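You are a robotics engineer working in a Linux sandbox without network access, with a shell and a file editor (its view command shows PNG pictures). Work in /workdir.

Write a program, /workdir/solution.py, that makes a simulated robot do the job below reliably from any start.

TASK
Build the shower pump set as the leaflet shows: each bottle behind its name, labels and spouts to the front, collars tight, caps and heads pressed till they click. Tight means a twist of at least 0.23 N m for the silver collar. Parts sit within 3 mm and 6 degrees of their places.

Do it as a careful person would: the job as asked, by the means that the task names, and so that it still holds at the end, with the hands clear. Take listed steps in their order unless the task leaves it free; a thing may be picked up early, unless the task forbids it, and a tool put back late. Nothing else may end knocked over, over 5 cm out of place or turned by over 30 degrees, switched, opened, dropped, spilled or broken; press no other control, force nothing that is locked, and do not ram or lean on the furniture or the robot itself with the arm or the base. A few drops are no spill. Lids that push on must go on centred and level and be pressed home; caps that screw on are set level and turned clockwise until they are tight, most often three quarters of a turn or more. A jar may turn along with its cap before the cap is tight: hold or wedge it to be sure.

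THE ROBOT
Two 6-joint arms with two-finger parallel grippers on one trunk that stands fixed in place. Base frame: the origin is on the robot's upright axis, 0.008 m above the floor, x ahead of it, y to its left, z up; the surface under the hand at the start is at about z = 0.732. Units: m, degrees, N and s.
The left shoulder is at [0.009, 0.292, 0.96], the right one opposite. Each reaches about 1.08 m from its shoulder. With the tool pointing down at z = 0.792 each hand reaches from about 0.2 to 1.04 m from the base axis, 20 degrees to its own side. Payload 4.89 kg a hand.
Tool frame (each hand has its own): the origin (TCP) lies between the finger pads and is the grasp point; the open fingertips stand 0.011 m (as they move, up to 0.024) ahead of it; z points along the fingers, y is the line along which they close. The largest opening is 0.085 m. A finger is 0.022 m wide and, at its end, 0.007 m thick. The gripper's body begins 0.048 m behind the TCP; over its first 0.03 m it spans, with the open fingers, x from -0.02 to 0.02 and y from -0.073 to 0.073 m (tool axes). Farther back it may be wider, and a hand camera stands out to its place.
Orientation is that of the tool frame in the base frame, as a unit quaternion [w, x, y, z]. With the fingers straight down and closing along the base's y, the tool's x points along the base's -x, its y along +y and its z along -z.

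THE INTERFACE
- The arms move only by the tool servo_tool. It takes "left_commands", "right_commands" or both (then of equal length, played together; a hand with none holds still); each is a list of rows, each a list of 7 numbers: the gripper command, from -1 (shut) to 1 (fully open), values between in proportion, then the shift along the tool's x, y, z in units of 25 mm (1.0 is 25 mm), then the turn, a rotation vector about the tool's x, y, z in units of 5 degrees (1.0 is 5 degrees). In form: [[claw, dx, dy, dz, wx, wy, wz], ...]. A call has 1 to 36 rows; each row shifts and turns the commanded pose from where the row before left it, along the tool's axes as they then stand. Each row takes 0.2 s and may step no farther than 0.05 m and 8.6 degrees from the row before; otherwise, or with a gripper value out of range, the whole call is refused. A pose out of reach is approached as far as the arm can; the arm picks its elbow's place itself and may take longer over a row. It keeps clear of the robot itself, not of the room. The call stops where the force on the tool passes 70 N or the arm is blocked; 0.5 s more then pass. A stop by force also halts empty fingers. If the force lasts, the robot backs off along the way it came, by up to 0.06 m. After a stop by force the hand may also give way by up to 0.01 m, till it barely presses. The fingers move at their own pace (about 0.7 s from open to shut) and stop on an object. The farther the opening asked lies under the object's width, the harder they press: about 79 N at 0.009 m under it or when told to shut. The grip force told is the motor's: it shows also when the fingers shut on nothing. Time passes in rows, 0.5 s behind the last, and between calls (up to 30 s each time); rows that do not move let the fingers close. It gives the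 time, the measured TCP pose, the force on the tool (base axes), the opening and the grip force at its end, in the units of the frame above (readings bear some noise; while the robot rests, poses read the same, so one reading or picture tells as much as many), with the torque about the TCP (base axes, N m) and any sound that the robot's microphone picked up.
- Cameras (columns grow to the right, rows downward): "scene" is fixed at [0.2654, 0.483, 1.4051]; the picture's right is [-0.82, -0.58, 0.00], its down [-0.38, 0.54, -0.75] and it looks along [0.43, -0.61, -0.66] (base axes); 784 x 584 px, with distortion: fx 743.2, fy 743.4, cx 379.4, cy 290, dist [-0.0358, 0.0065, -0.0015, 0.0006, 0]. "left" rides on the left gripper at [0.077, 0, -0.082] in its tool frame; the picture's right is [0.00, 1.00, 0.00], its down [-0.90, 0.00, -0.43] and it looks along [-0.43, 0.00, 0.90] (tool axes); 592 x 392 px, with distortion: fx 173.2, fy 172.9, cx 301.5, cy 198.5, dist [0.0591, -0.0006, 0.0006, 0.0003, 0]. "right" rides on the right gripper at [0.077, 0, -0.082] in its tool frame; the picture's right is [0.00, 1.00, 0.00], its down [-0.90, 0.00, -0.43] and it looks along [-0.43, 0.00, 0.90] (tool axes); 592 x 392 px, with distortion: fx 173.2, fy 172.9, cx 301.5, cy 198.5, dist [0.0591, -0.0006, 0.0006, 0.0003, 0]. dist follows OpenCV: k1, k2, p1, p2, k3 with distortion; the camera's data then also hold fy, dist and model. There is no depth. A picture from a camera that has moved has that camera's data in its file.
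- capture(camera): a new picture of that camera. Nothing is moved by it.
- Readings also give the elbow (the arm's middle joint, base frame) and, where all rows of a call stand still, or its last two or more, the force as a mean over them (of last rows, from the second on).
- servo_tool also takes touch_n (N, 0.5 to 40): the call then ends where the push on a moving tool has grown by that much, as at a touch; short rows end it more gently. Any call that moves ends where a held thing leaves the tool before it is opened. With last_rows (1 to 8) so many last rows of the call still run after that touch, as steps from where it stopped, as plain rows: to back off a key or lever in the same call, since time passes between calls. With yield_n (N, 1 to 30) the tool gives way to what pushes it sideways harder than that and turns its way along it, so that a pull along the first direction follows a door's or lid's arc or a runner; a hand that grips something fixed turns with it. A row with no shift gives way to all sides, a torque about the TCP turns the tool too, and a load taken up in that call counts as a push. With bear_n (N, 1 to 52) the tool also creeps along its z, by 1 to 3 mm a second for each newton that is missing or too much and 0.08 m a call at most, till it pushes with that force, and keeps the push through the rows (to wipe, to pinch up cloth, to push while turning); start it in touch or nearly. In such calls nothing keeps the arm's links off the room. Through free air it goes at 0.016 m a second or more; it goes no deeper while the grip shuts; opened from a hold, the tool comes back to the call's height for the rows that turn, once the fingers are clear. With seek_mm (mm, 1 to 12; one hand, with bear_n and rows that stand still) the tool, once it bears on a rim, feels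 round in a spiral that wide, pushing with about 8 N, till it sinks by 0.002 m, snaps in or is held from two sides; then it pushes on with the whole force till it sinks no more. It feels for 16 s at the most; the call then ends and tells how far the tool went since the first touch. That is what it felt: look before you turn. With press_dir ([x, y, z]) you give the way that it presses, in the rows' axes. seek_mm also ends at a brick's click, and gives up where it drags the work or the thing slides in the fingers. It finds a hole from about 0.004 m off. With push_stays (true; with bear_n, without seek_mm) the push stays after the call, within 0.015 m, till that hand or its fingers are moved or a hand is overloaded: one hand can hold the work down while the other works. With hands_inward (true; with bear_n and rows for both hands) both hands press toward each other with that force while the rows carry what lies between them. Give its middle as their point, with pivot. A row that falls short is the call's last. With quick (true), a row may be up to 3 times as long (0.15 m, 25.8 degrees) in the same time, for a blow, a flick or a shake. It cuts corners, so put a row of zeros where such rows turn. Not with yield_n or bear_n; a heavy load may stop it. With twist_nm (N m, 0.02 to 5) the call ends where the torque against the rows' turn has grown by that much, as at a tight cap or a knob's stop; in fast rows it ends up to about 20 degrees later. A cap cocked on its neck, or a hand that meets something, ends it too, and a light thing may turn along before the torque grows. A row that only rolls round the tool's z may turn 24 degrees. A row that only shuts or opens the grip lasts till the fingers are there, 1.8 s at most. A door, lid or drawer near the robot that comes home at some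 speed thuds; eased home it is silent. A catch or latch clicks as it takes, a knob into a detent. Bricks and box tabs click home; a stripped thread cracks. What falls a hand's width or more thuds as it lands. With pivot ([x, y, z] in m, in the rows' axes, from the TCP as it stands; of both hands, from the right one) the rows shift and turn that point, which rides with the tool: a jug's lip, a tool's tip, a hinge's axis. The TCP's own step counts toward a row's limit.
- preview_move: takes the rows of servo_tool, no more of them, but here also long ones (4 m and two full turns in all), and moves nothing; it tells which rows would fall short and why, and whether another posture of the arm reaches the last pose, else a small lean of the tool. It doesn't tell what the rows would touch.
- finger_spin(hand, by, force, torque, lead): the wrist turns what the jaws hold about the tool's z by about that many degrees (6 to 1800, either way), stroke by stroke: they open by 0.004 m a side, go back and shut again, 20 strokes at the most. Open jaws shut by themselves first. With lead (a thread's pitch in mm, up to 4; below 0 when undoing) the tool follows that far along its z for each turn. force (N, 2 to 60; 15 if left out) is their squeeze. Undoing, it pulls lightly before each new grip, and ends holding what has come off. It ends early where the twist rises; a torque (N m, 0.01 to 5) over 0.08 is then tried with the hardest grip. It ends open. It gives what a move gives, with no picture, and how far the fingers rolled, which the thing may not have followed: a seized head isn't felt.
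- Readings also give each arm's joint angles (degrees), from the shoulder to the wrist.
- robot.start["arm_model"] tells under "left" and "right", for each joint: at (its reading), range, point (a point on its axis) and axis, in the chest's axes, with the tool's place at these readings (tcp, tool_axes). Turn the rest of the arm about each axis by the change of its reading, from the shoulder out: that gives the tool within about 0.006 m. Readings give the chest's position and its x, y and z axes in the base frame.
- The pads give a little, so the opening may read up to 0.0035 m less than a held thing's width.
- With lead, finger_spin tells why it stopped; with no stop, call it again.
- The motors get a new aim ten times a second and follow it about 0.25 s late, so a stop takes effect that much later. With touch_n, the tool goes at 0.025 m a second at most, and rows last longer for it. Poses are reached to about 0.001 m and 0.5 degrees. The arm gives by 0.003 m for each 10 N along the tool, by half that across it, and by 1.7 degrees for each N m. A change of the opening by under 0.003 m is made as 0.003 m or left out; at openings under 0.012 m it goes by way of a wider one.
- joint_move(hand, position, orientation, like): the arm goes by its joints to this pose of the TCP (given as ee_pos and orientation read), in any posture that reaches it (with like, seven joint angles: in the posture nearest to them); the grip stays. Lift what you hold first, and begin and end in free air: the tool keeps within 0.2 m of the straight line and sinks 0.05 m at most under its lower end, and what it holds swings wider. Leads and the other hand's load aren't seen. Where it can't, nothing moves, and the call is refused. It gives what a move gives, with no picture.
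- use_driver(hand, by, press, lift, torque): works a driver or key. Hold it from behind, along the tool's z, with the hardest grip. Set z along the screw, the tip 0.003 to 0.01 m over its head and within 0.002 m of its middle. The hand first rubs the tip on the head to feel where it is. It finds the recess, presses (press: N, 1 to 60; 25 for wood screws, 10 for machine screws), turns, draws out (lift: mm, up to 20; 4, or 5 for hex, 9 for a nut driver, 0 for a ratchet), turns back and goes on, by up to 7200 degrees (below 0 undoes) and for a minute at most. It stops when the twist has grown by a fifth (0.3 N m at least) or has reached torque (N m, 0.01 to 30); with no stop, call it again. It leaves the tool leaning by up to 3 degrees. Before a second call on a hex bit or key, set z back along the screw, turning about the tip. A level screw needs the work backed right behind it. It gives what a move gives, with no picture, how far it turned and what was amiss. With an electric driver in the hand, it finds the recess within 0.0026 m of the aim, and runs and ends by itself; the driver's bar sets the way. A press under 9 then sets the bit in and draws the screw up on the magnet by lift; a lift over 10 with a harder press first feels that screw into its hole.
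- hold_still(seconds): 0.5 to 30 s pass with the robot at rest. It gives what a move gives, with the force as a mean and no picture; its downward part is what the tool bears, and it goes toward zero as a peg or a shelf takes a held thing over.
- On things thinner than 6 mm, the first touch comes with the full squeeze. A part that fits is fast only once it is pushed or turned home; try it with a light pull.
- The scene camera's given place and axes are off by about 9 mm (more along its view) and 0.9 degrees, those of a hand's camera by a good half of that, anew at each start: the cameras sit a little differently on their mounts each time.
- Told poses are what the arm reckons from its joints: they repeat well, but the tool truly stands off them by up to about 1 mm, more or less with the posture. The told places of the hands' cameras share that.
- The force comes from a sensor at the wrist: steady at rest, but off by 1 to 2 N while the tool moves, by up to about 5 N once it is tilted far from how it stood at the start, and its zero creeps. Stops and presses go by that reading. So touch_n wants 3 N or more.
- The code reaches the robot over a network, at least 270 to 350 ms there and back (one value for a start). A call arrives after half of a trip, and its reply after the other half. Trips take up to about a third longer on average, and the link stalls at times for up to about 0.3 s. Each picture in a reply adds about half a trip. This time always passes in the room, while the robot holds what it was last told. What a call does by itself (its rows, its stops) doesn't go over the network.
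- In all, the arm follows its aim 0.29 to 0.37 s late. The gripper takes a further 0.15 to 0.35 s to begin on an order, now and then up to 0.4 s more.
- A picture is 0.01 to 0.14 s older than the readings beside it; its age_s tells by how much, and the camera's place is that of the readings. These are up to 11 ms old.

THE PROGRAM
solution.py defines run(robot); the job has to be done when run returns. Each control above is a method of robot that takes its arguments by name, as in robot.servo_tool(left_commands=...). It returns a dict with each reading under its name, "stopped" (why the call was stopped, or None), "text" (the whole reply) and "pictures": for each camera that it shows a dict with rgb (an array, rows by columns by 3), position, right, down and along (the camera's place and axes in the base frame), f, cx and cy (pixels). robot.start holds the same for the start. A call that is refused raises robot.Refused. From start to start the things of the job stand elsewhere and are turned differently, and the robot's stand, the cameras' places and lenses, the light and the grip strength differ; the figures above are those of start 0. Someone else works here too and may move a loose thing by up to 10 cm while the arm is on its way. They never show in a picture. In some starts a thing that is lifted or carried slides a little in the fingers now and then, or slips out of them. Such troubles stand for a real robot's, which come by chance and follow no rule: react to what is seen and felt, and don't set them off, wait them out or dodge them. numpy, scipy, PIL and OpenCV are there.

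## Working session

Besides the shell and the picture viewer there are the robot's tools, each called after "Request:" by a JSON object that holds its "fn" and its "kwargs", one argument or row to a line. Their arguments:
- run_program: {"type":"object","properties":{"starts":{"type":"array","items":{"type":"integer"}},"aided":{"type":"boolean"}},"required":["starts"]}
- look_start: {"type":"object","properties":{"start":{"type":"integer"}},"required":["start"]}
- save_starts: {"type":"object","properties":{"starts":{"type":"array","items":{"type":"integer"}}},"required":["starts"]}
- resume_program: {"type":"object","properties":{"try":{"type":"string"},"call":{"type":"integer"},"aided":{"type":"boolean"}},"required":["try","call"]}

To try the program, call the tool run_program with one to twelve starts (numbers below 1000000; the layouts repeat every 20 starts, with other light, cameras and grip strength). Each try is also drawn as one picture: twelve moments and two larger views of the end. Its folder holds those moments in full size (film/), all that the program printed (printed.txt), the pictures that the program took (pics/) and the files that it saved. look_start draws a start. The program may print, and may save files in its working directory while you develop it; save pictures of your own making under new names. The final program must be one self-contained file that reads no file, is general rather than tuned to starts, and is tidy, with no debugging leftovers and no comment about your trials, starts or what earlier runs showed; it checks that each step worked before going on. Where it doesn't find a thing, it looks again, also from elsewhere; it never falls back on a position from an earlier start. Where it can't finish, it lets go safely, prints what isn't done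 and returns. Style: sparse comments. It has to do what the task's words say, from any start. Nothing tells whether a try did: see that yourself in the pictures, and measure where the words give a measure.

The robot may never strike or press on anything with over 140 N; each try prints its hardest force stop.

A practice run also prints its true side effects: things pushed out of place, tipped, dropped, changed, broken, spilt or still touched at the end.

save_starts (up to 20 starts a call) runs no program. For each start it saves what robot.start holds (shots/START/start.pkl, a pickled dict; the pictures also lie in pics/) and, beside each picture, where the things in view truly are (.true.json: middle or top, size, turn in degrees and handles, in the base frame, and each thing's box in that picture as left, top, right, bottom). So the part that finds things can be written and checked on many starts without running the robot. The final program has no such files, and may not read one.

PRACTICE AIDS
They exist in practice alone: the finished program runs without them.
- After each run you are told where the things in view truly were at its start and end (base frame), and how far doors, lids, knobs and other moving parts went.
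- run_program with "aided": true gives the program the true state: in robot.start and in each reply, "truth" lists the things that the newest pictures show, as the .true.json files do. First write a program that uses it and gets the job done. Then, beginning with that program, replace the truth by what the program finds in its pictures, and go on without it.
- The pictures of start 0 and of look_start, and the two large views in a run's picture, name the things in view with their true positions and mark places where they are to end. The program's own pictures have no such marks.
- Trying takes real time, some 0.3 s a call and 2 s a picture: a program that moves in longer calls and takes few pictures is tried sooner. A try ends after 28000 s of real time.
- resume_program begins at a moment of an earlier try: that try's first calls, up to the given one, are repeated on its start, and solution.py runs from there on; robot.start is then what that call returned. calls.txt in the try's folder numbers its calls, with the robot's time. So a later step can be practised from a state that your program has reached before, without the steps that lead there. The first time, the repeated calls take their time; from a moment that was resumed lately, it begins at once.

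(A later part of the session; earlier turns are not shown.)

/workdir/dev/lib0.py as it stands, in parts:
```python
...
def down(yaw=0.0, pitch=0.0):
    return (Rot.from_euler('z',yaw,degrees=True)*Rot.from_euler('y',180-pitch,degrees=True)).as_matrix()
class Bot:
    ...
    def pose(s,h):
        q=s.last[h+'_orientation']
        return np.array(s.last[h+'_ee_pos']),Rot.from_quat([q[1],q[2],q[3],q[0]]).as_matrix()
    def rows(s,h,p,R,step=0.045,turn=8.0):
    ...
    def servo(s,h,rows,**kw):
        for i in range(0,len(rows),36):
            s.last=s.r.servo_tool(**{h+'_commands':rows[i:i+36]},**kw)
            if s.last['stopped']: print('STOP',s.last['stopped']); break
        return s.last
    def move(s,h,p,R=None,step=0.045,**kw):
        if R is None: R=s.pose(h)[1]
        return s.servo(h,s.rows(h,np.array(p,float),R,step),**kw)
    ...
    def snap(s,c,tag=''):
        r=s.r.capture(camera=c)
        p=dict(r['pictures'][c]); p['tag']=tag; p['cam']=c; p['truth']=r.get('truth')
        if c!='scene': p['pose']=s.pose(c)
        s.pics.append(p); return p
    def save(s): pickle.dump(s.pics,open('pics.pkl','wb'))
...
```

View /workdir/pics/a.png

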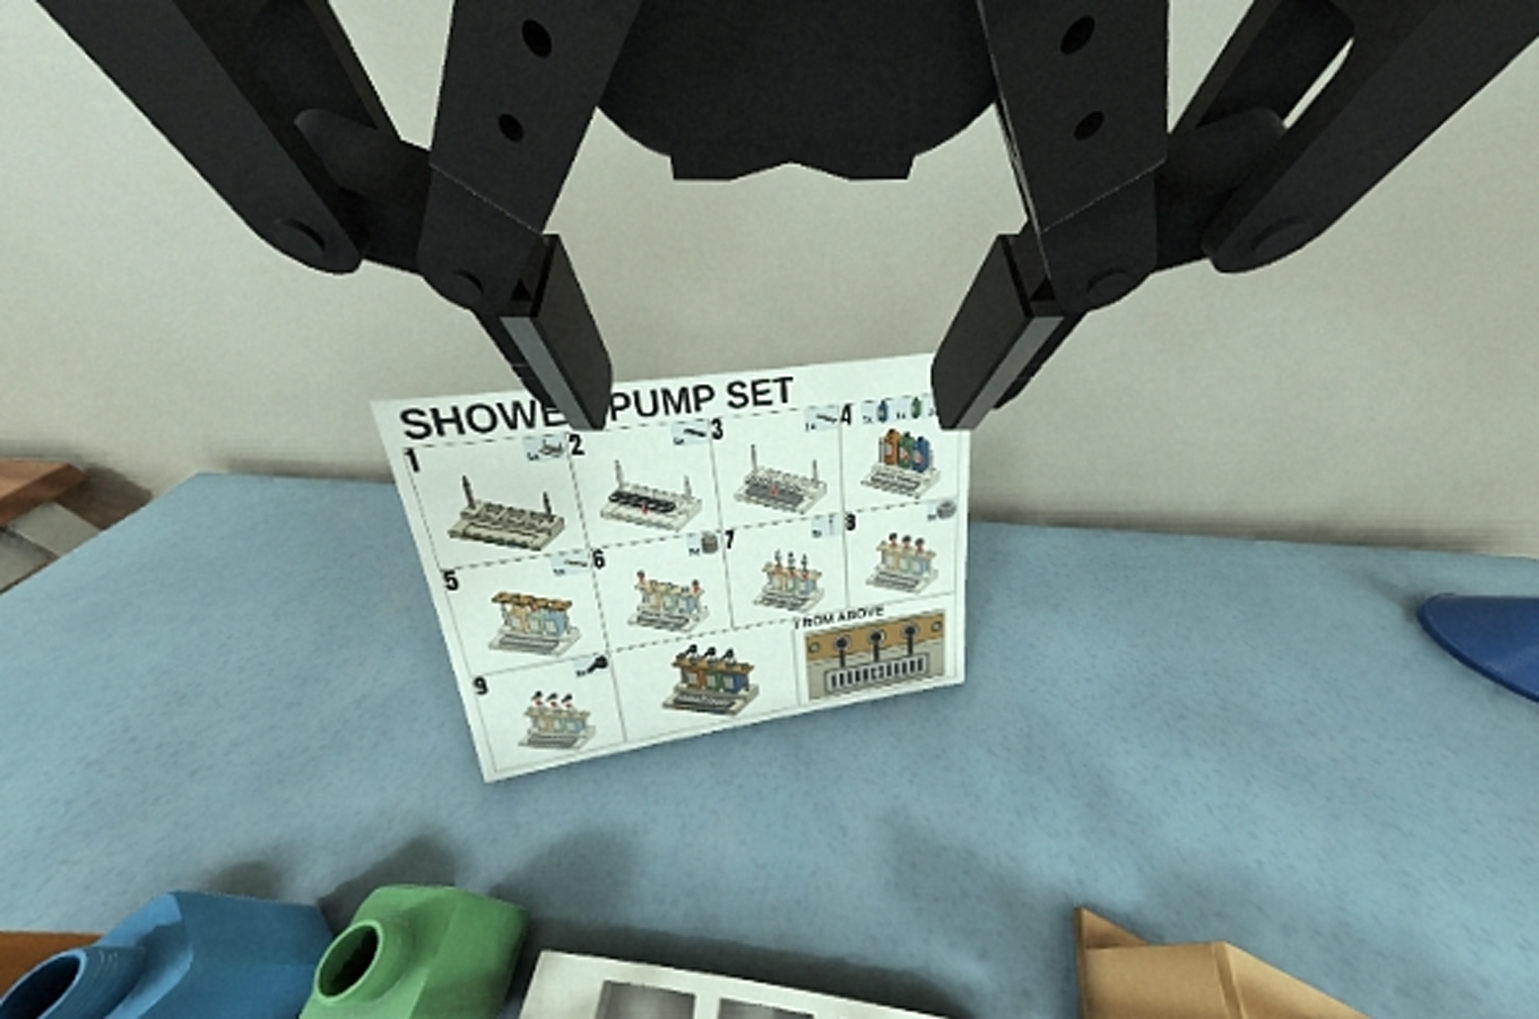

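View /workdir/pics/b.png

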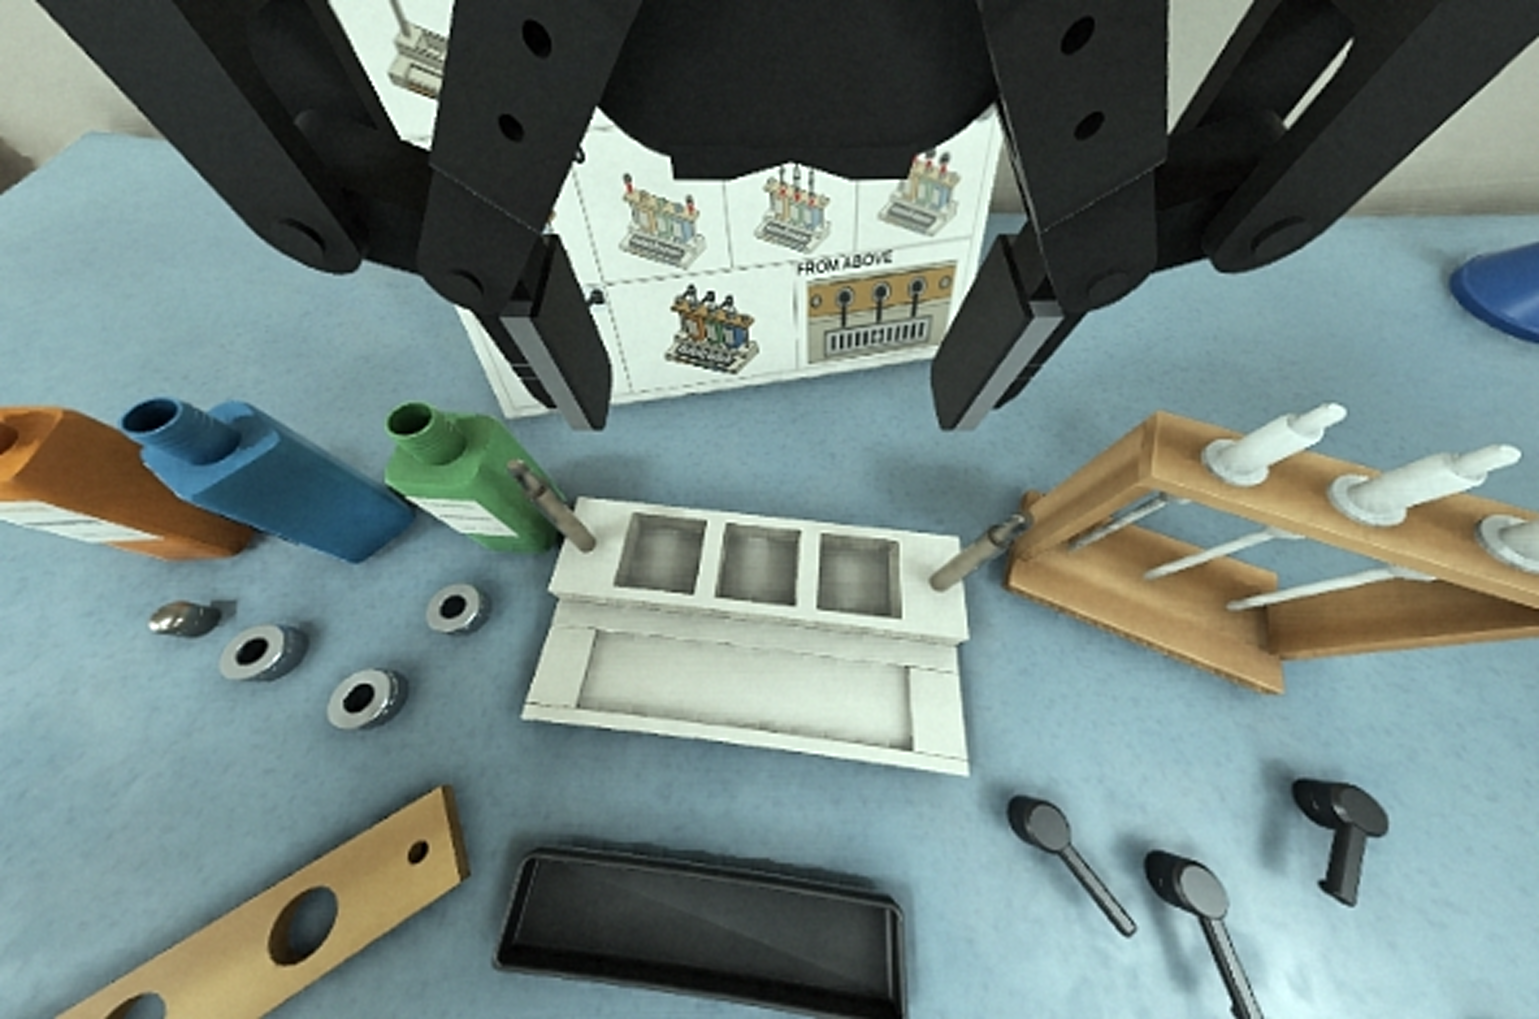

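```bash
cd /workdir; cat dev/lib0.py > solution.py; cat >> solution.py <<'E'
CAM=np.array([0.077,0,-0.082])
def run(robot):
    b=Bot(robot)
    def view(h,c,yaw,pitch=0,tag=''):
        R=down(yaw,pitch); p=np.array(c)-R@CAM
        p0,R0=b.pose(h)
        if p0[2]<0.94: b.move(h,[p0[0],p0[1],0.95])
        y0=np.degrees(np.arctan2(-R0[0,1],R0[1,1]))
        if abs(y0-yaw)>170: b.move(h,b.pose(h)[0],down((y0+yaw)/2))
        if p[2]<0.94: b.move(h,[p[0],p[1],0.95],R)
        b.servo(h,b.rows(h,p,R)+[[1,0,0,0,0,0,0]]*2)
        b.snap(h,tag)
    t0=time.time()
    b.move('left',[0.45,0.4,1.1],down())
    h='right'
    for a in [([0.6,-0.25,1.12],0,0),([0.68,-0.18,1.03],0,0),([0.62,-0.18,1.02],0,0),([0.68,-0.25,1.03],90,0),([0.7,-0.18,1.05],150,0),([0.68,-0.12,1.03],-90,0),([0.72,-0.18,1.05],-150,0),
              ([0.5,-0.18,0.92],0,30),([0.48,-0.18,0.86],0,35),([0.55,-0.35,1.0],45,25),([0.55,0.0,1.0],-45,25),
              ([0.53,-0.15,0.88],0,0),([0.44,-0.186,0.87],20,0),([0.38,-0.2,0.86],20,0),([0.54,-0.39,0.865],0,0),([0.56,-0.55,0.85],90,20),([0.59,-0.39,0.93],-25,35),([0.57,-0.38,0.86],-25,45),([0.71,-0.43,1.01],-25,0),([0.5,-0.52,0.86],0,0),([0.42,-0.52,0.84],0,20)]:
        view(h,*a)
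    b.move('right',[0.45,-0.5,1.1],down())
    h='left'
    for a in [([0.6,0.1,1.12],0,0),([0.66,0.05,1.05],90,0),([0.66,0.1,1.05],-90,0),([0.7,0.0,1.05],-150,0),([0.7,0.05,1.05],150,0),([0.66,-0.15,1.04],0,0),([0.52,-0.05,1.0],-30,25),
              ([0.755,0.1,0.98],0,0),([0.6,0.195,0.87],0,45),([0.76,0.35,0.88],-90,45),([0.516,0.093,0.88],30,0),([0.45,0.06,0.86],30,10),([0.64,0.05,0.86],0,0),([0.57,0.12,0.84],0,20),([0.6,0.18,0.84],0,20)]:
        view(h,*a)
    b.save()
    print(time.time()-t0)
    print(set(t['name'] for p in b.pics for t in p['truth']))
E
```

```text
(no output)
```

Request:
{"fn": "run_program", "kwargs": {
  "starts": [0],
  "aided": true
}}

```text
start 0: the program ran to its end; ended at 206 s after 117 calls; force stops 0; side effects: none; picture: runs/003_start0/film.png
truly, at the start (base frame, m): pump stand middle [0.683, -0.176, 0.8], turned -96.0 degrees; black drip tray middle [0.54, -0.152, 0.74], turned -97.0 degrees; drip grate middle [0.442, -0.186, 0.744], turned 110.0 degrees; shampoo refill bottle middle [0.758, 0.195, 0.795], turned -87.0 degrees; white pump middle [0.736, -0.392, 0.823], turned -115.0 degrees; conditioner refill bottle middle [0.761, -0.009, 0.795], turned -94.0 degrees; white pump middle [0.717, -0.433, 0.823], turned -115.0 degrees; body wash refill bottle middle [0.76, 0.1, 0.795], turned -128.0 degrees; white pump middle [0.698, -0.475, 0.823], turned -115.0 degrees; bamboo top plate middle [0.516, 0.093, 0.737], turned 120.0 degrees; silver collar middle [0.696, 0.016, 0.74], turned -84.0 degrees; black pump head middle [0.567, -0.339, 0.742], turned -56.0 degrees; silver collar middle [0.644, 0.051, 0.74], turned -96.0 degrees; black pump head middle [0.543, -0.393, 0.742], turned -88.0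 degrees; silver collar middle [0.672, 0.12, 0.74], turned 11.0 degrees; black pump head middle [0.582, -0.472, 0.742], turned -129.0 degrees
truly, at the end (base frame, m): pump stand middle [0.683, -0.176, 0.8], turned -96.0 degrees; black drip tray middle [0.54, -0.152, 0.74], turned -97.0 degrees; drip grate middle [0.442, -0.186, 0.744], turned 110.0 degrees; shampoo refill bottle middle [0.758, 0.195, 0.795], turned -87.0 degrees; white pump middle [0.736, -0.392, 0.823], turned -115.0 degrees; conditioner refill bottle middle [0.761, -0.009, 0.795], turned -94.0 degrees; white pump middle [0.717, -0.433, 0.823], turned -115.0 degrees; body wash refill bottle middle [0.82, 0.134, 0.756], turned -121.0 degrees; white pump middle [0.698, -0.475, 0.823], turned -115.0 degrees; bamboo top plate middle [0.516, 0.093, 0.737], turned 120.0 degrees; silver collar middle [0.696, 0.016, 0.74], turned -84.0 degrees; black pump head middle [0.567, -0.339, 0.742], turned -56.0 degrees; silver collar middle [0.644, 0.051, 0.74], turned -96.0 degrees; black pump head middle [0.543, -0.393, 0.742], turned -88.0 degrees; silver collar middle [0.672, 0.12, 0.74], turned 11.0 degrees; black pump head middle [0.582, -0.472, 0.742], turned -129.0 degrees
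101.55653357505798
{'shampoo refill bottle', 'bamboo top plate', 'black drip tray', 'black pump head', 'body wash refill bottle', 'drip grate', 'conditioner refill bottle', 'silver collar', 'white pump', 'pump stand'}
```

```bash
cd /workdir; ls runs
```

```text
002_start0
003_start0
```

```bash
cd /workdir; cp runs/003_start0/pics.pkl dev/geo0.pkl; cat > dev/mont.py <<'E'
import cv2,numpy as np
def mont(ims,cols,path,scale=1.0,labels=None):
    ims=[cv2.resize(np.ascontiguousarray(i),None,fx=scale,fy=scale,interpolation=cv2.INTER_AREA if scale<1 else cv2.INTER_CUBIC) for i in ims]
    h=max(i.shape[0] for i in ims); w=max(i.shape[1] for i in ims)
    rows=-(-len(ims)//cols); M=np.zeros((rows*h,cols*w,3),np.uint8)
    for k,i in enumerate(ims):
        if i.ndim==2: i=np.dstack([i]*3)
        M[k//cols*h:k//cols*h+i.shape[0],k%cols*w:k%cols*w+i.shape[1]]=i
        cv2.putText(M,str(labels[k] if labels else k),(k%cols*w+3,k//cols*h+16),0,0.5,(255,0,0),2 if not labels else 1)
    cv2.imwrite(path,M[...,::-1])
E
cd dev; python3 -c "
import pickle;from mont import *
P=pickle.load(open('geo0.pkl','rb'))
mont([p['rgb'][::-1,::-1] for p in P],6,'../pics/a.png',0.5)"
```

```text
(no output)
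```

View /workdir/pics/a.png

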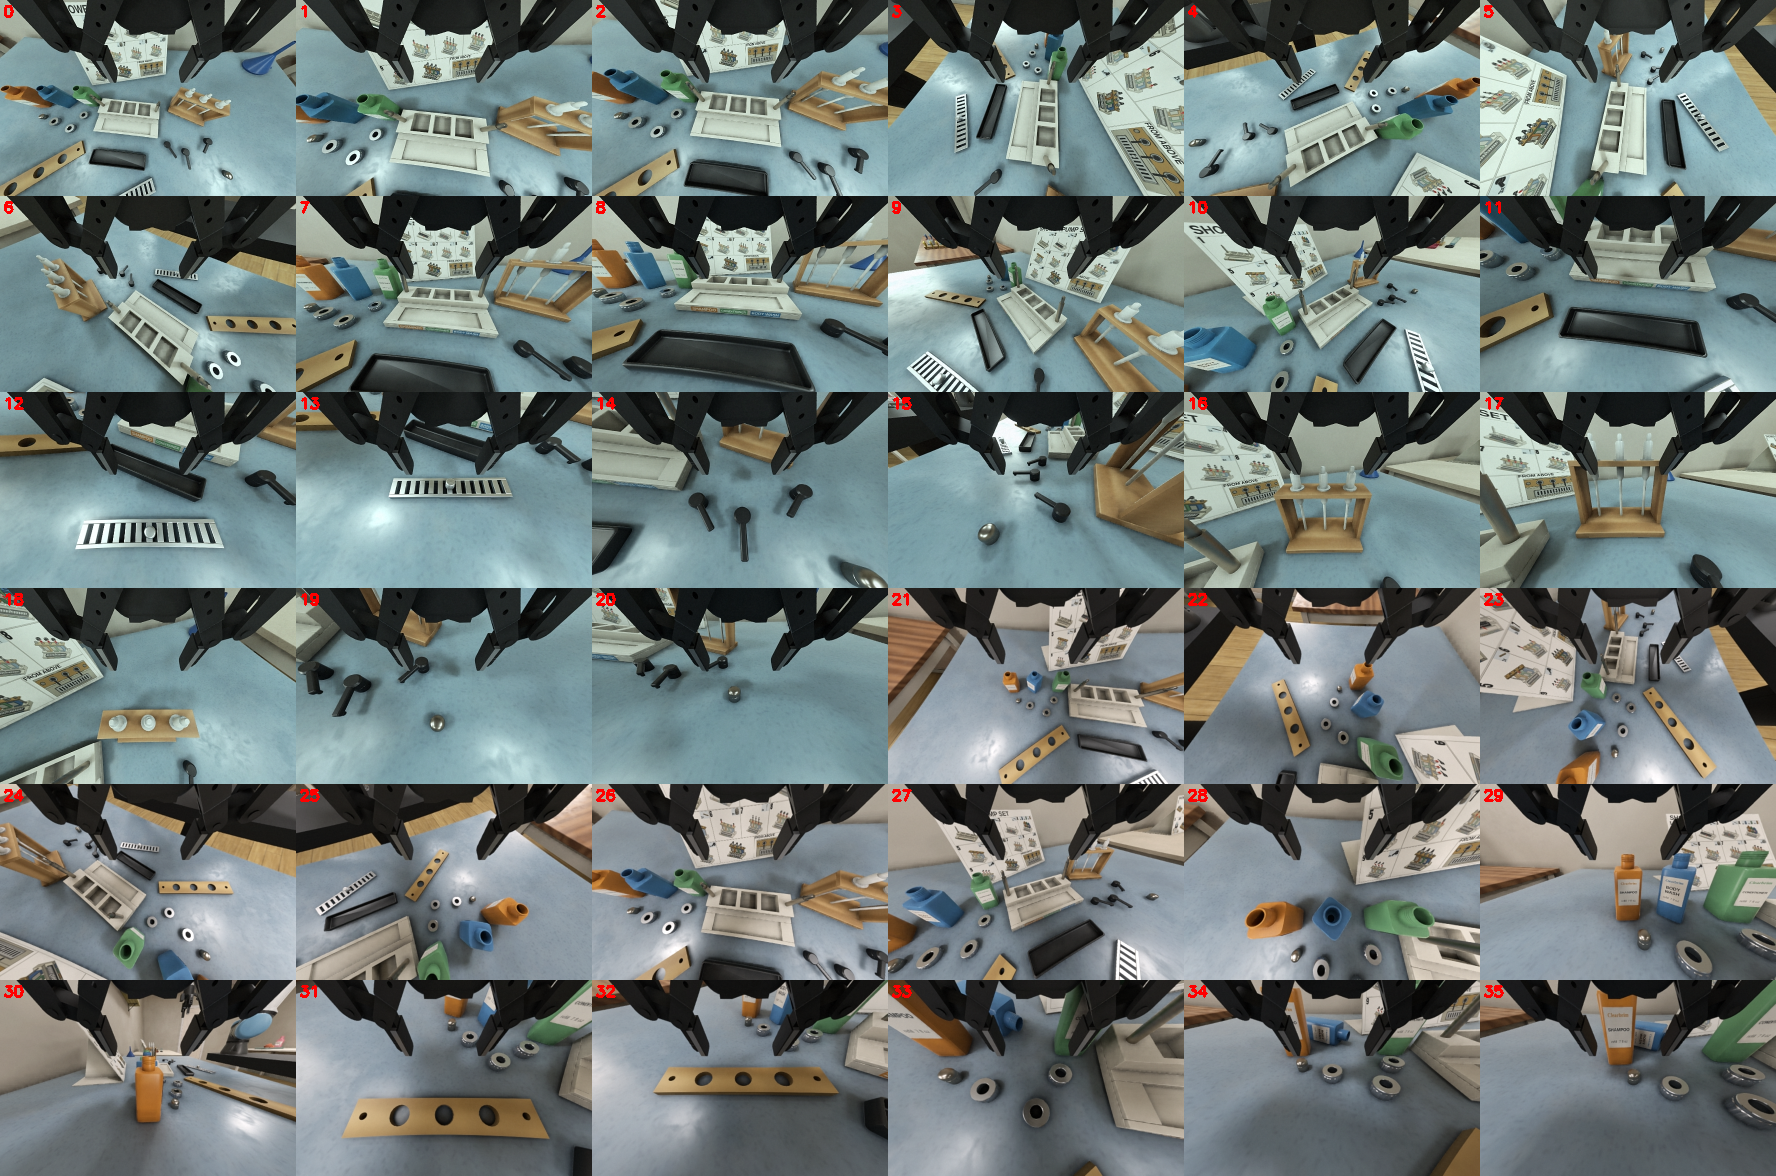

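```bash
cd /workdir/dev; cat > ba.py <<'E'
import pickle,cv2,numpy as np,itertools,time
from scipy.spatial.transform import Rotation as Rot
from scipy.optimize import least_squares
class V:
    def __init__(s,p,c=np.zeros(6)):
        s.p=p; s.rgb=p['rgb']; s.K=np.array([[p['f'],0,p['cx']],[0,p['fy'],p['cy']],[0,0,1]]); s.d=np.array(p['dist'])
        u,_,vt=np.linalg.svd(np.array([p['right'],p['down'],p['along']]).T); s.R0=u@vt; s.C0=np.array(p['position']); s.set(c)
    def set(s,c):
        s.C=s.C0+s.R0@c[:3]; s.R=s.R0@Rot.from_rotvec(c[3:6]).as_matrix()
    def proj(s,X):
        q=(X-s.C)@s.R; z=np.maximum(q[...,2],1e-3); x=q[...,0]/z;y=q[...,1]/z; r=np.minimum(x*x+y*y,9);k1,k2,p1,p2,k3=s.d
        g=1+k1*r+k2*r*r
        return np.stack([s.K[0,0]*(x*g+2*p1*x*y+p2*(r+2*x*x))+s.K[0,2],s.K[1,1]*(y*g+p1*(r+2*y*y)+2*p2*x*y)+s.K[1,2]],-1)
    def rays(s,uv,K=None,d=None):
        n=cv2.undistortPointsIter(np.array(uv,float).reshape(-1,1,2),s.K if K is None else K,s.d if d is None else d,None,None,(3,30,1e-6)).reshape(-1,2)
        n=np.c_[n,np.ones(len(n))]; return n/np.linalg.norm(n,axis=1)[:,None]
    def plane(s,o,ex,ey,nx,ny,interp=cv2.INTER_CUBIC):
        X=np.array(o)+np.arange(nx)[None,:,None]*np.array(ex)+np.arange(ny)[:,None,None]*np.array(ey)
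        uv=s.proj(X).astype(np.float32); return cv2.remap(s.rgb,uv,None,interp),uv
def feats(v,z=0.745):
    st=0.0012;n=600
    im,uv=v.plane([v.C[0]-n*st/2,v.C[1]+n*st/2,z],[st,0,0],[0,-st,0],n,n)
    m=(uv[...,0]>4)&(uv[...,0]<588)&(uv[...,1]>4)&(uv[...,1]<222)
    g=cv2.cvtColor(im,cv2.COLOR_RGB2GRAY)
    k,d=cv2.SIFT_create(1500,contrastThreshold=0.01).detectAndCompute(g,m.astype(np.uint8))
    xy=np.array([a.pt for a in k]); X=np.c_[v.C[0]-n*st/2+xy[:,0]*st,v.C[1]+n*st/2-xy[:,1]*st,np.full(len(xy),z)]
    return v.proj(X),d,X
def calib(vs,intr=False):
    F=[feats(v) for v in vs]; A=[]
    for i,j in itertools.combinations(range(len(vs)),2):
        ms=cv2.BFMatcher().knnMatch(F[i][1],F[j][1],k=2)
        for a,b in ms:
            if a.distance<0.75*b.distance and np.linalg.norm(F[i][2][a.queryIdx]-F[j][2][a.trainIdx])<0.05: A.append((i,j,*F[i][0][a.queryIdx],*F[j][0][a.trainIdx]))
    A=np.array(A); I=A[:,0].astype(int);J=A[:,1].astype(int)
    def res(c,pts=False):
        K=vs[0].K.copy();d=vs[0].d.copy()
        if intr: K[0,0]*=1+c[6];K[1,1]*=1+c[6];K[0,2]+=c[7]*100;K[1,2]+=c[8]*100;d[0]+=c[9]
        for v in vs:v.set(c)
        R=np.array([v.R for v in vs]);C=np.array([v.C for v in vs])
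        a=np.einsum('nij,nj->ni',R[I],vs[0].rays(A[:,2:4],K,d));b=np.einsum('nij,nj->ni',R[J],vs[0].rays(A[:,4:6],K,d))
        t=C[J]-C[I]; t0=t.copy(); t/=np.linalg.norm(t,axis=1)[:,None]
        e=(np.cross(a,b)*t).sum(1)/np.sqrt((np.cross(a,t)**2).sum(1)+(np.cross(b,t)**2).sum(1))*173
        if pts:
            n=np.cross(a,b); l=(np.cross(t0,b)*n).sum(1)/(n*n).sum(1); return (C[I]+a*l[:,None])[abs(e)<0.5]
        return e
    c=np.zeros(10 if intr else 6)
    for f in (3,1,0.3): o=least_squares(res,c,loss='cauchy',f_scale=f,x_scale=0.01); c=o.x
    e=res(c); Z=res(c,True)[:,2]; h,b=np.histogram(Z,np.arange(.71,.78,.001)); z=b[h.argmax()]
    print(len(e),'med',np.median(abs(e)).round(3),'t',(c[:3]*1e3).round(2),'r',np.degrees(c[3:6]).round(2),c[6:].round(4),'z',np.median(Z[abs(Z-z)<.003]).round(4))
    return c
if __name__=='__main__':
    P=pickle.load(open('geo0.pkl','rb')); out={}
    for h,ids in (('right',range(21)),('left',range(21,33))):
        ids=[i for i in ids if i not in (17,29,30)]
        calib([V(P[i]) for i in ids],True)
        out[h]=calib([V(P[i]) for i in ids])
        calib([V(P[i]) for i in ids[:7]])
    calib([V(P[i]) for i in (0,3,5,9)]);calib([V(P[i]) for i in (21,22,23,27)])
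    pickle.dump(out,open('cal0.pkl','wb'))
    for i in (0,3,5,9,21,22,27):
        p,R=P[i]['pose'];v=V(P[i]);print(R.T@(v.C-p), (R.T@v.R).round(4).ravel())
E
time python3 ba.py
```

```text
1497 med 0.337 t [ 4.07  3.67 -3.81] r [ 0.12 -0.19  0.  ] [ 0.0018 -0.0058 -0.0061  0.0044] z 0.7694
1497 med 0.338 t [ 4.97  3.6  -3.15] r [-0.09 -0.2   0.01] [] z 0.7693
826 med 0.237 t [  5.14   9.09 -14.55] r [-0.07 -0.21 -0.04] [] z 0.7503
570 med 0.233 t [ 4.27 -1.46 -2.12] r [ 0.54  0.45 -0.2 ] [ 0.0025 -0.0032 -0.0034  0.0011] z 0.7433
570 med 0.251 t [ 4.83 -1.08 -1.39] r [ 0.51  0.43 -0.2 ] [] z 0.7433
431 med 0.228 t [ 4.79 -0.63 -1.63] r [ 0.55  0.46 -0.26] [] z 0.7436
175 med 0.222 t [ 4.89  3.88 -4.07] r [-0.06 -0.2   0.05] [] z 0.7677
157 med 0.208 t [ 4.14 -3.19  3.08] r [ 0.49  0.85 -1.06] [] z 0.7375
[ 7.67e-02  1.00e-04 -8.06e-02] [-2.000e-03 -9.020e-01 -4.317e-01  1.000e+00 -1.600e-03 -1.400e-03
  6.000e-04 -4.317e-01  9.020e-01]
[ 0.07661421  0.00027105 -0.08069182] [-0.0022 -0.9031 -0.4294  1.     -0.001  -0.003   0.0023 -0.4294  0.9031]
[ 7.66279591e-02 -1.64469012e-05 -8.03835531e-02] [ 6.000e-04 -9.019e-01 -4.319e-01  1.000e+00  4.000e-04  5.000e-04
 -3.000e-04 -4.319e-01  9.019e-01]
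[ 7.67113288e-02  4.98645257e-05 -8.06720493e-02] [-1.400e-03 -9.026e-01 -4.306e-01  1.000e+00 -2.000e-04 -2.700e-03
  2.300e-03 -4.306e-01  9.026e-01]
[ 0.0781  0.0002 -0.0812] [-1.900e-03 -9.022e-01 -4.314e-01  1.000e+00 -1.300e-03 -1.600e-03
  9.000e-04 -4.314e-01  9.022e-01]
[ 0.07774503 -0.00019454 -0.08127135] [-1.400e-03 -9.024e-01 -4.309e-01  1.000e+00 -8.000e-04 -1.600e-03
  1.100e-03 -4.309e-01  9.024e-01]
[ 0.0775208  -0.00078848 -0.08095038] [-1.700e-03 -9.026e-01 -4.305e-01  1.000e+00 -1.300e-03 -1.400e-03
  7.000e-04 -4.305e-01  9.026e-01]
real	0m9.647s
user	0m13.066s
sys	0m0.618s
```

```bash
cd /workdir/dev; cat > ortho.py <<'E'
from ba import *
from mont import mont
P=pickle.load(open('geo0.pkl','rb')); CAL=pickle.load(open('cal0.pkl','rb'))
VS=[V(p,CAL[p['cam']]) for p in P]
def grid(v,o,ex,ey,x0,x1,y0,y1,pp=6,g=10):
    ex=np.array(ex,float)*1e-3;ey=np.array(ey,float)*1e-3
    im,_=v.plane(np.array(o)+x0*ex+y1*ey,ex/pp,-ey/pp,int((x1-x0)*pp),int((y1-y0)*pp))
    im=(255*(im/255)**0.7).astype(np.uint8); ov=im.copy()
    for x in range(-300,300,g):
        if x0<=x<=x1: cv2.line(ov,(int((x-x0)*pp),0),(int((x-x0)*pp),9999),(255,0,0),1); cv2.putText(im,str(x),(int((x-x0)*pp)+1,im.shape[0]-3),0,.4,(255,255,0),1)
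    for y in range(-300,300,g):
        if y0<=y<=y1: cv2.line(ov,(0,int((y1-y)*pp)),(9999,int((y1-y)*pp)),(255,0,0),1); cv2.putText(im,str(y),(1,int((y1-y)*pp)-2),0,.4,(255,255,0),1)
    return cv2.addWeighted(im,.8,ov,.2,0)
def top(i,o,yaw,*a,**k):
    c,s=np.cos(np.radians(yaw)),np.sin(np.radians(yaw)); return grid(VS[i],o,[c,s,0],[-s,c,0],*a,**k)
def side(i,o,*a,**k):
    d=np.array(o)-VS[i].C; d[2]=0; d/=np.linalg.norm(d); return grid(VS[i],o,[d[1],-d[0],0],[0,0,1],*a,**k)
E
python3 -c "
from ortho import *
z=.7317
mont([side(29,[.758,.195,z],-45,45,-20,135),side(30,[.758,.195,z],-45,45,-20,135),side(17,[.717,-.433,z],-45,45,10,175)],3,'../pics/a.png')
mont([side(35,[.672,.12,z],-25,25,-15,35,10,5),top(33,[.644,.051,z+.016],0,-25,25,-25,25,10,5),side(15,[.585,-.468,z],-50,50,-40,60,5,10),top(14,[.543,-.393,z+.02],-88,-35,35,-35,35,7,5),top(28,[.76,.1,z+.126],-128,-25,25,-25,25,10,5),top(18,[.717,-.433,z+.13],-115,-25,25,-25,25,10,5),cv2.resize(P[20]['rgb'][::-1,::-1][185:235,258:308],None,fx=10,fy=10,interpolation=2),cv2.resize(P[15]['rgb'][::-1,::-1][250:320,165:235],None,fx=7,fy=7,interpolation=2),side(8,[.683+.033+.012,-.176+.11-.003,z],-35,35,80,150,7,5)],3,'../pics/b.png')
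"
```

```text
(no output)
```

View /workdir/pics/a.png

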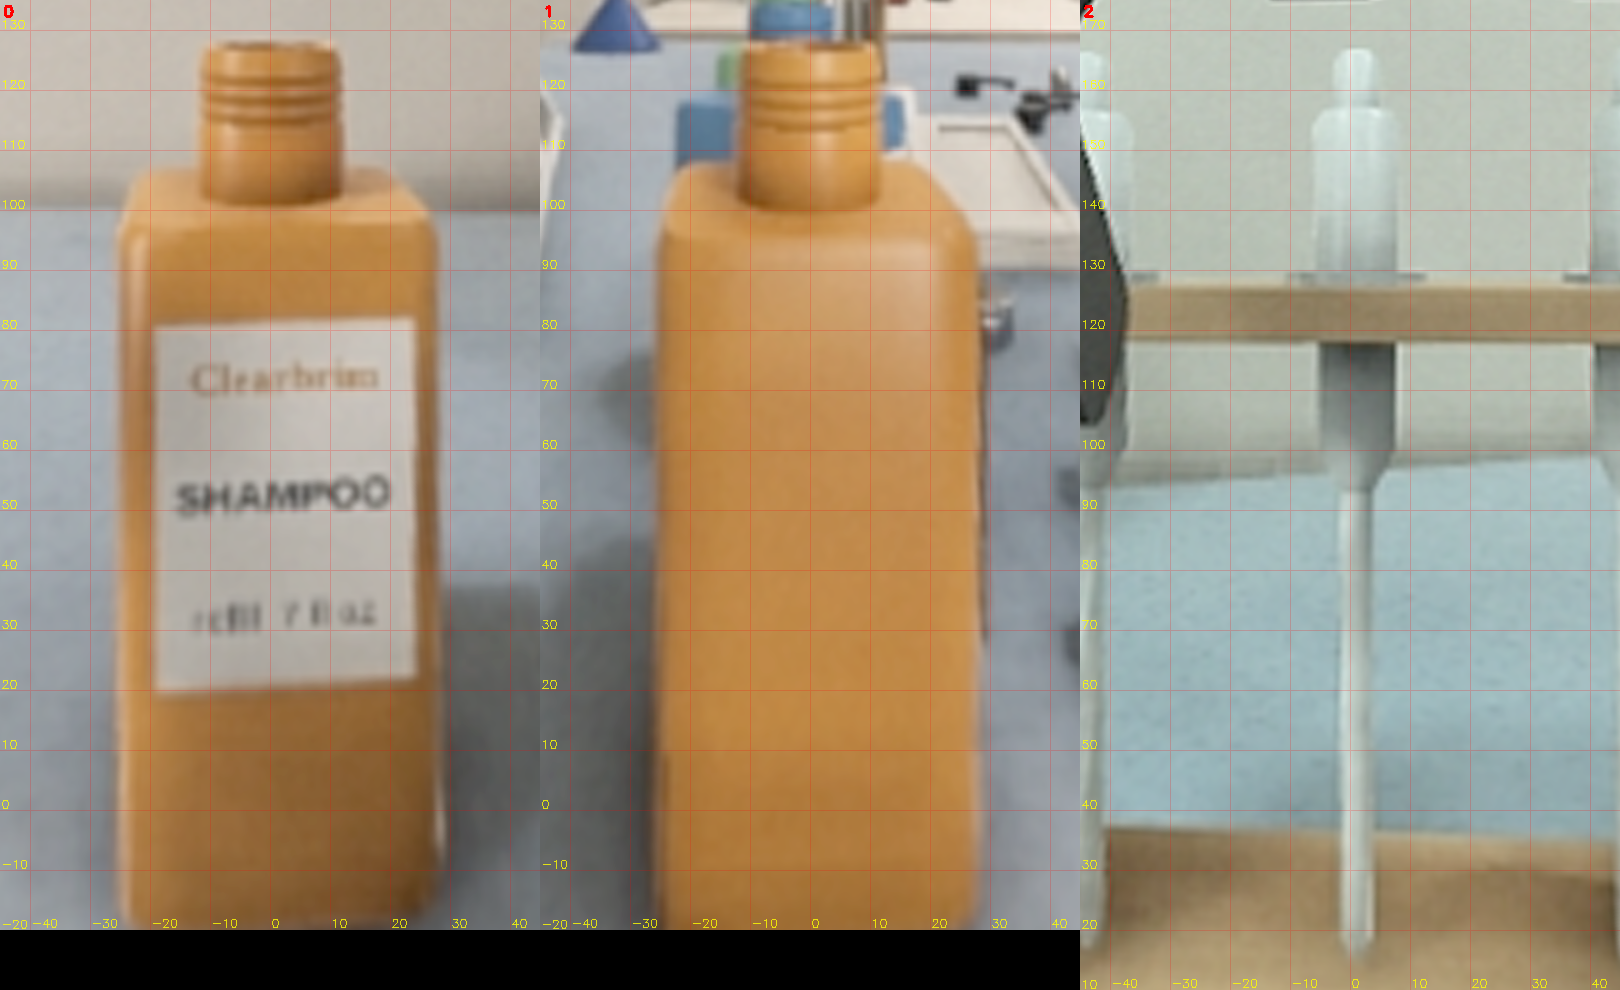

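View /workdir/pics/b.png

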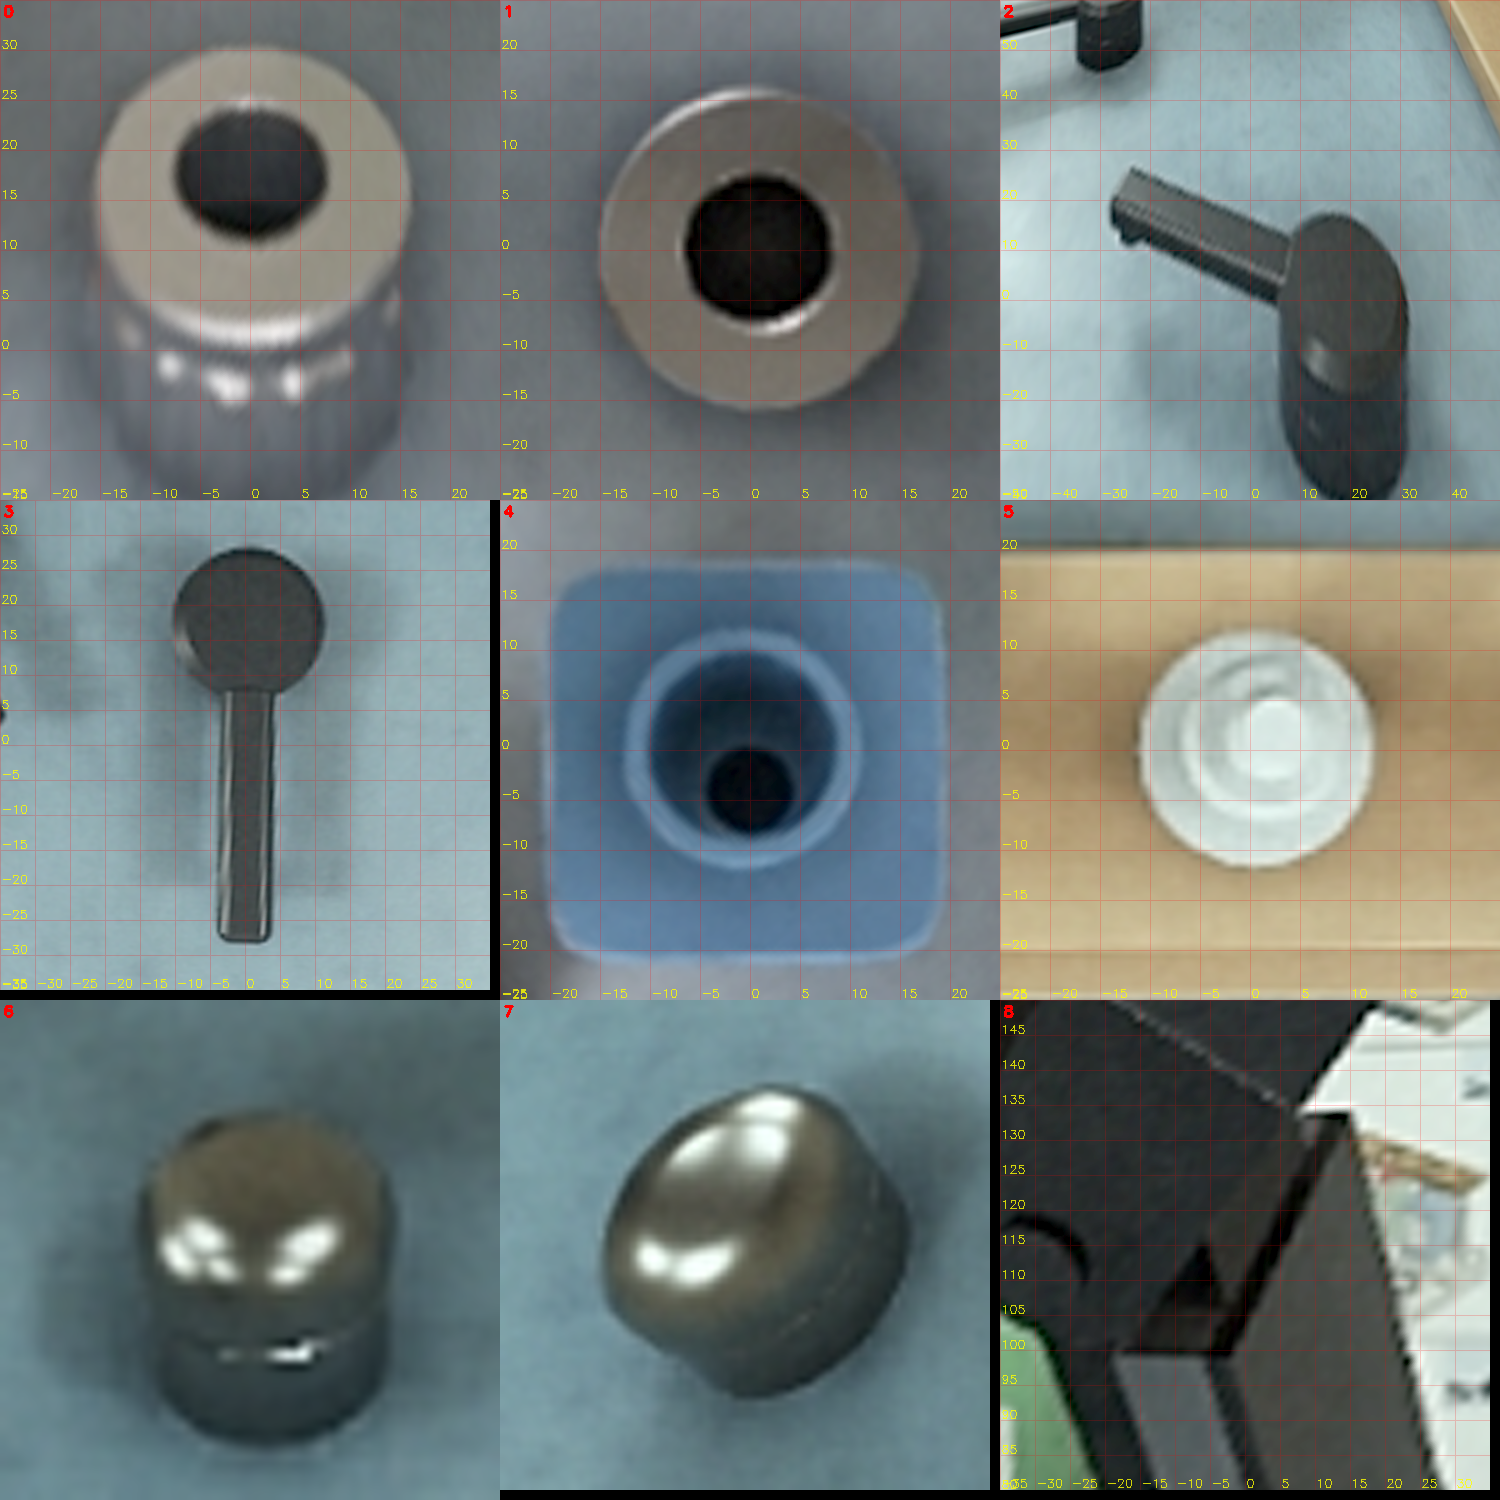

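```bash
cd /workdir/dev; python3 -c "
from ortho import *
z=.7317
o=np.array([.683,-.176,z]);c,s=np.cos(np.radians(-96)),np.sin(np.radians(-96));ex=np.array([c,s,0]);ey=np.array([-s,c,0])
mont([top(1,o+[0,0,.034],-96,-140,140,-75,75,5.5),top(2,o+[0,0,.014],-96,-140,140,-75,75,5.5)],1,'../pics/a.png')
mont([top(31,[.516,.093,z+.01],120,-135,135,-30,30,5.5),top(11,[.54,-.152,z+.017],-97,-135,135,-30,30,5.5),top(12,[.442,-.186,z+.004],110,-135,135,-30,30,5.5),grid(VS[8],o-ey*.067,ex,[0,0,1],-135,135,-20,40,5.5),grid(VS[10],o+ey*.035,ex,[0,0,1],-135,135,85,145,5.5)],1,'../pics/b.png')
"
```

```text
(no output)
```

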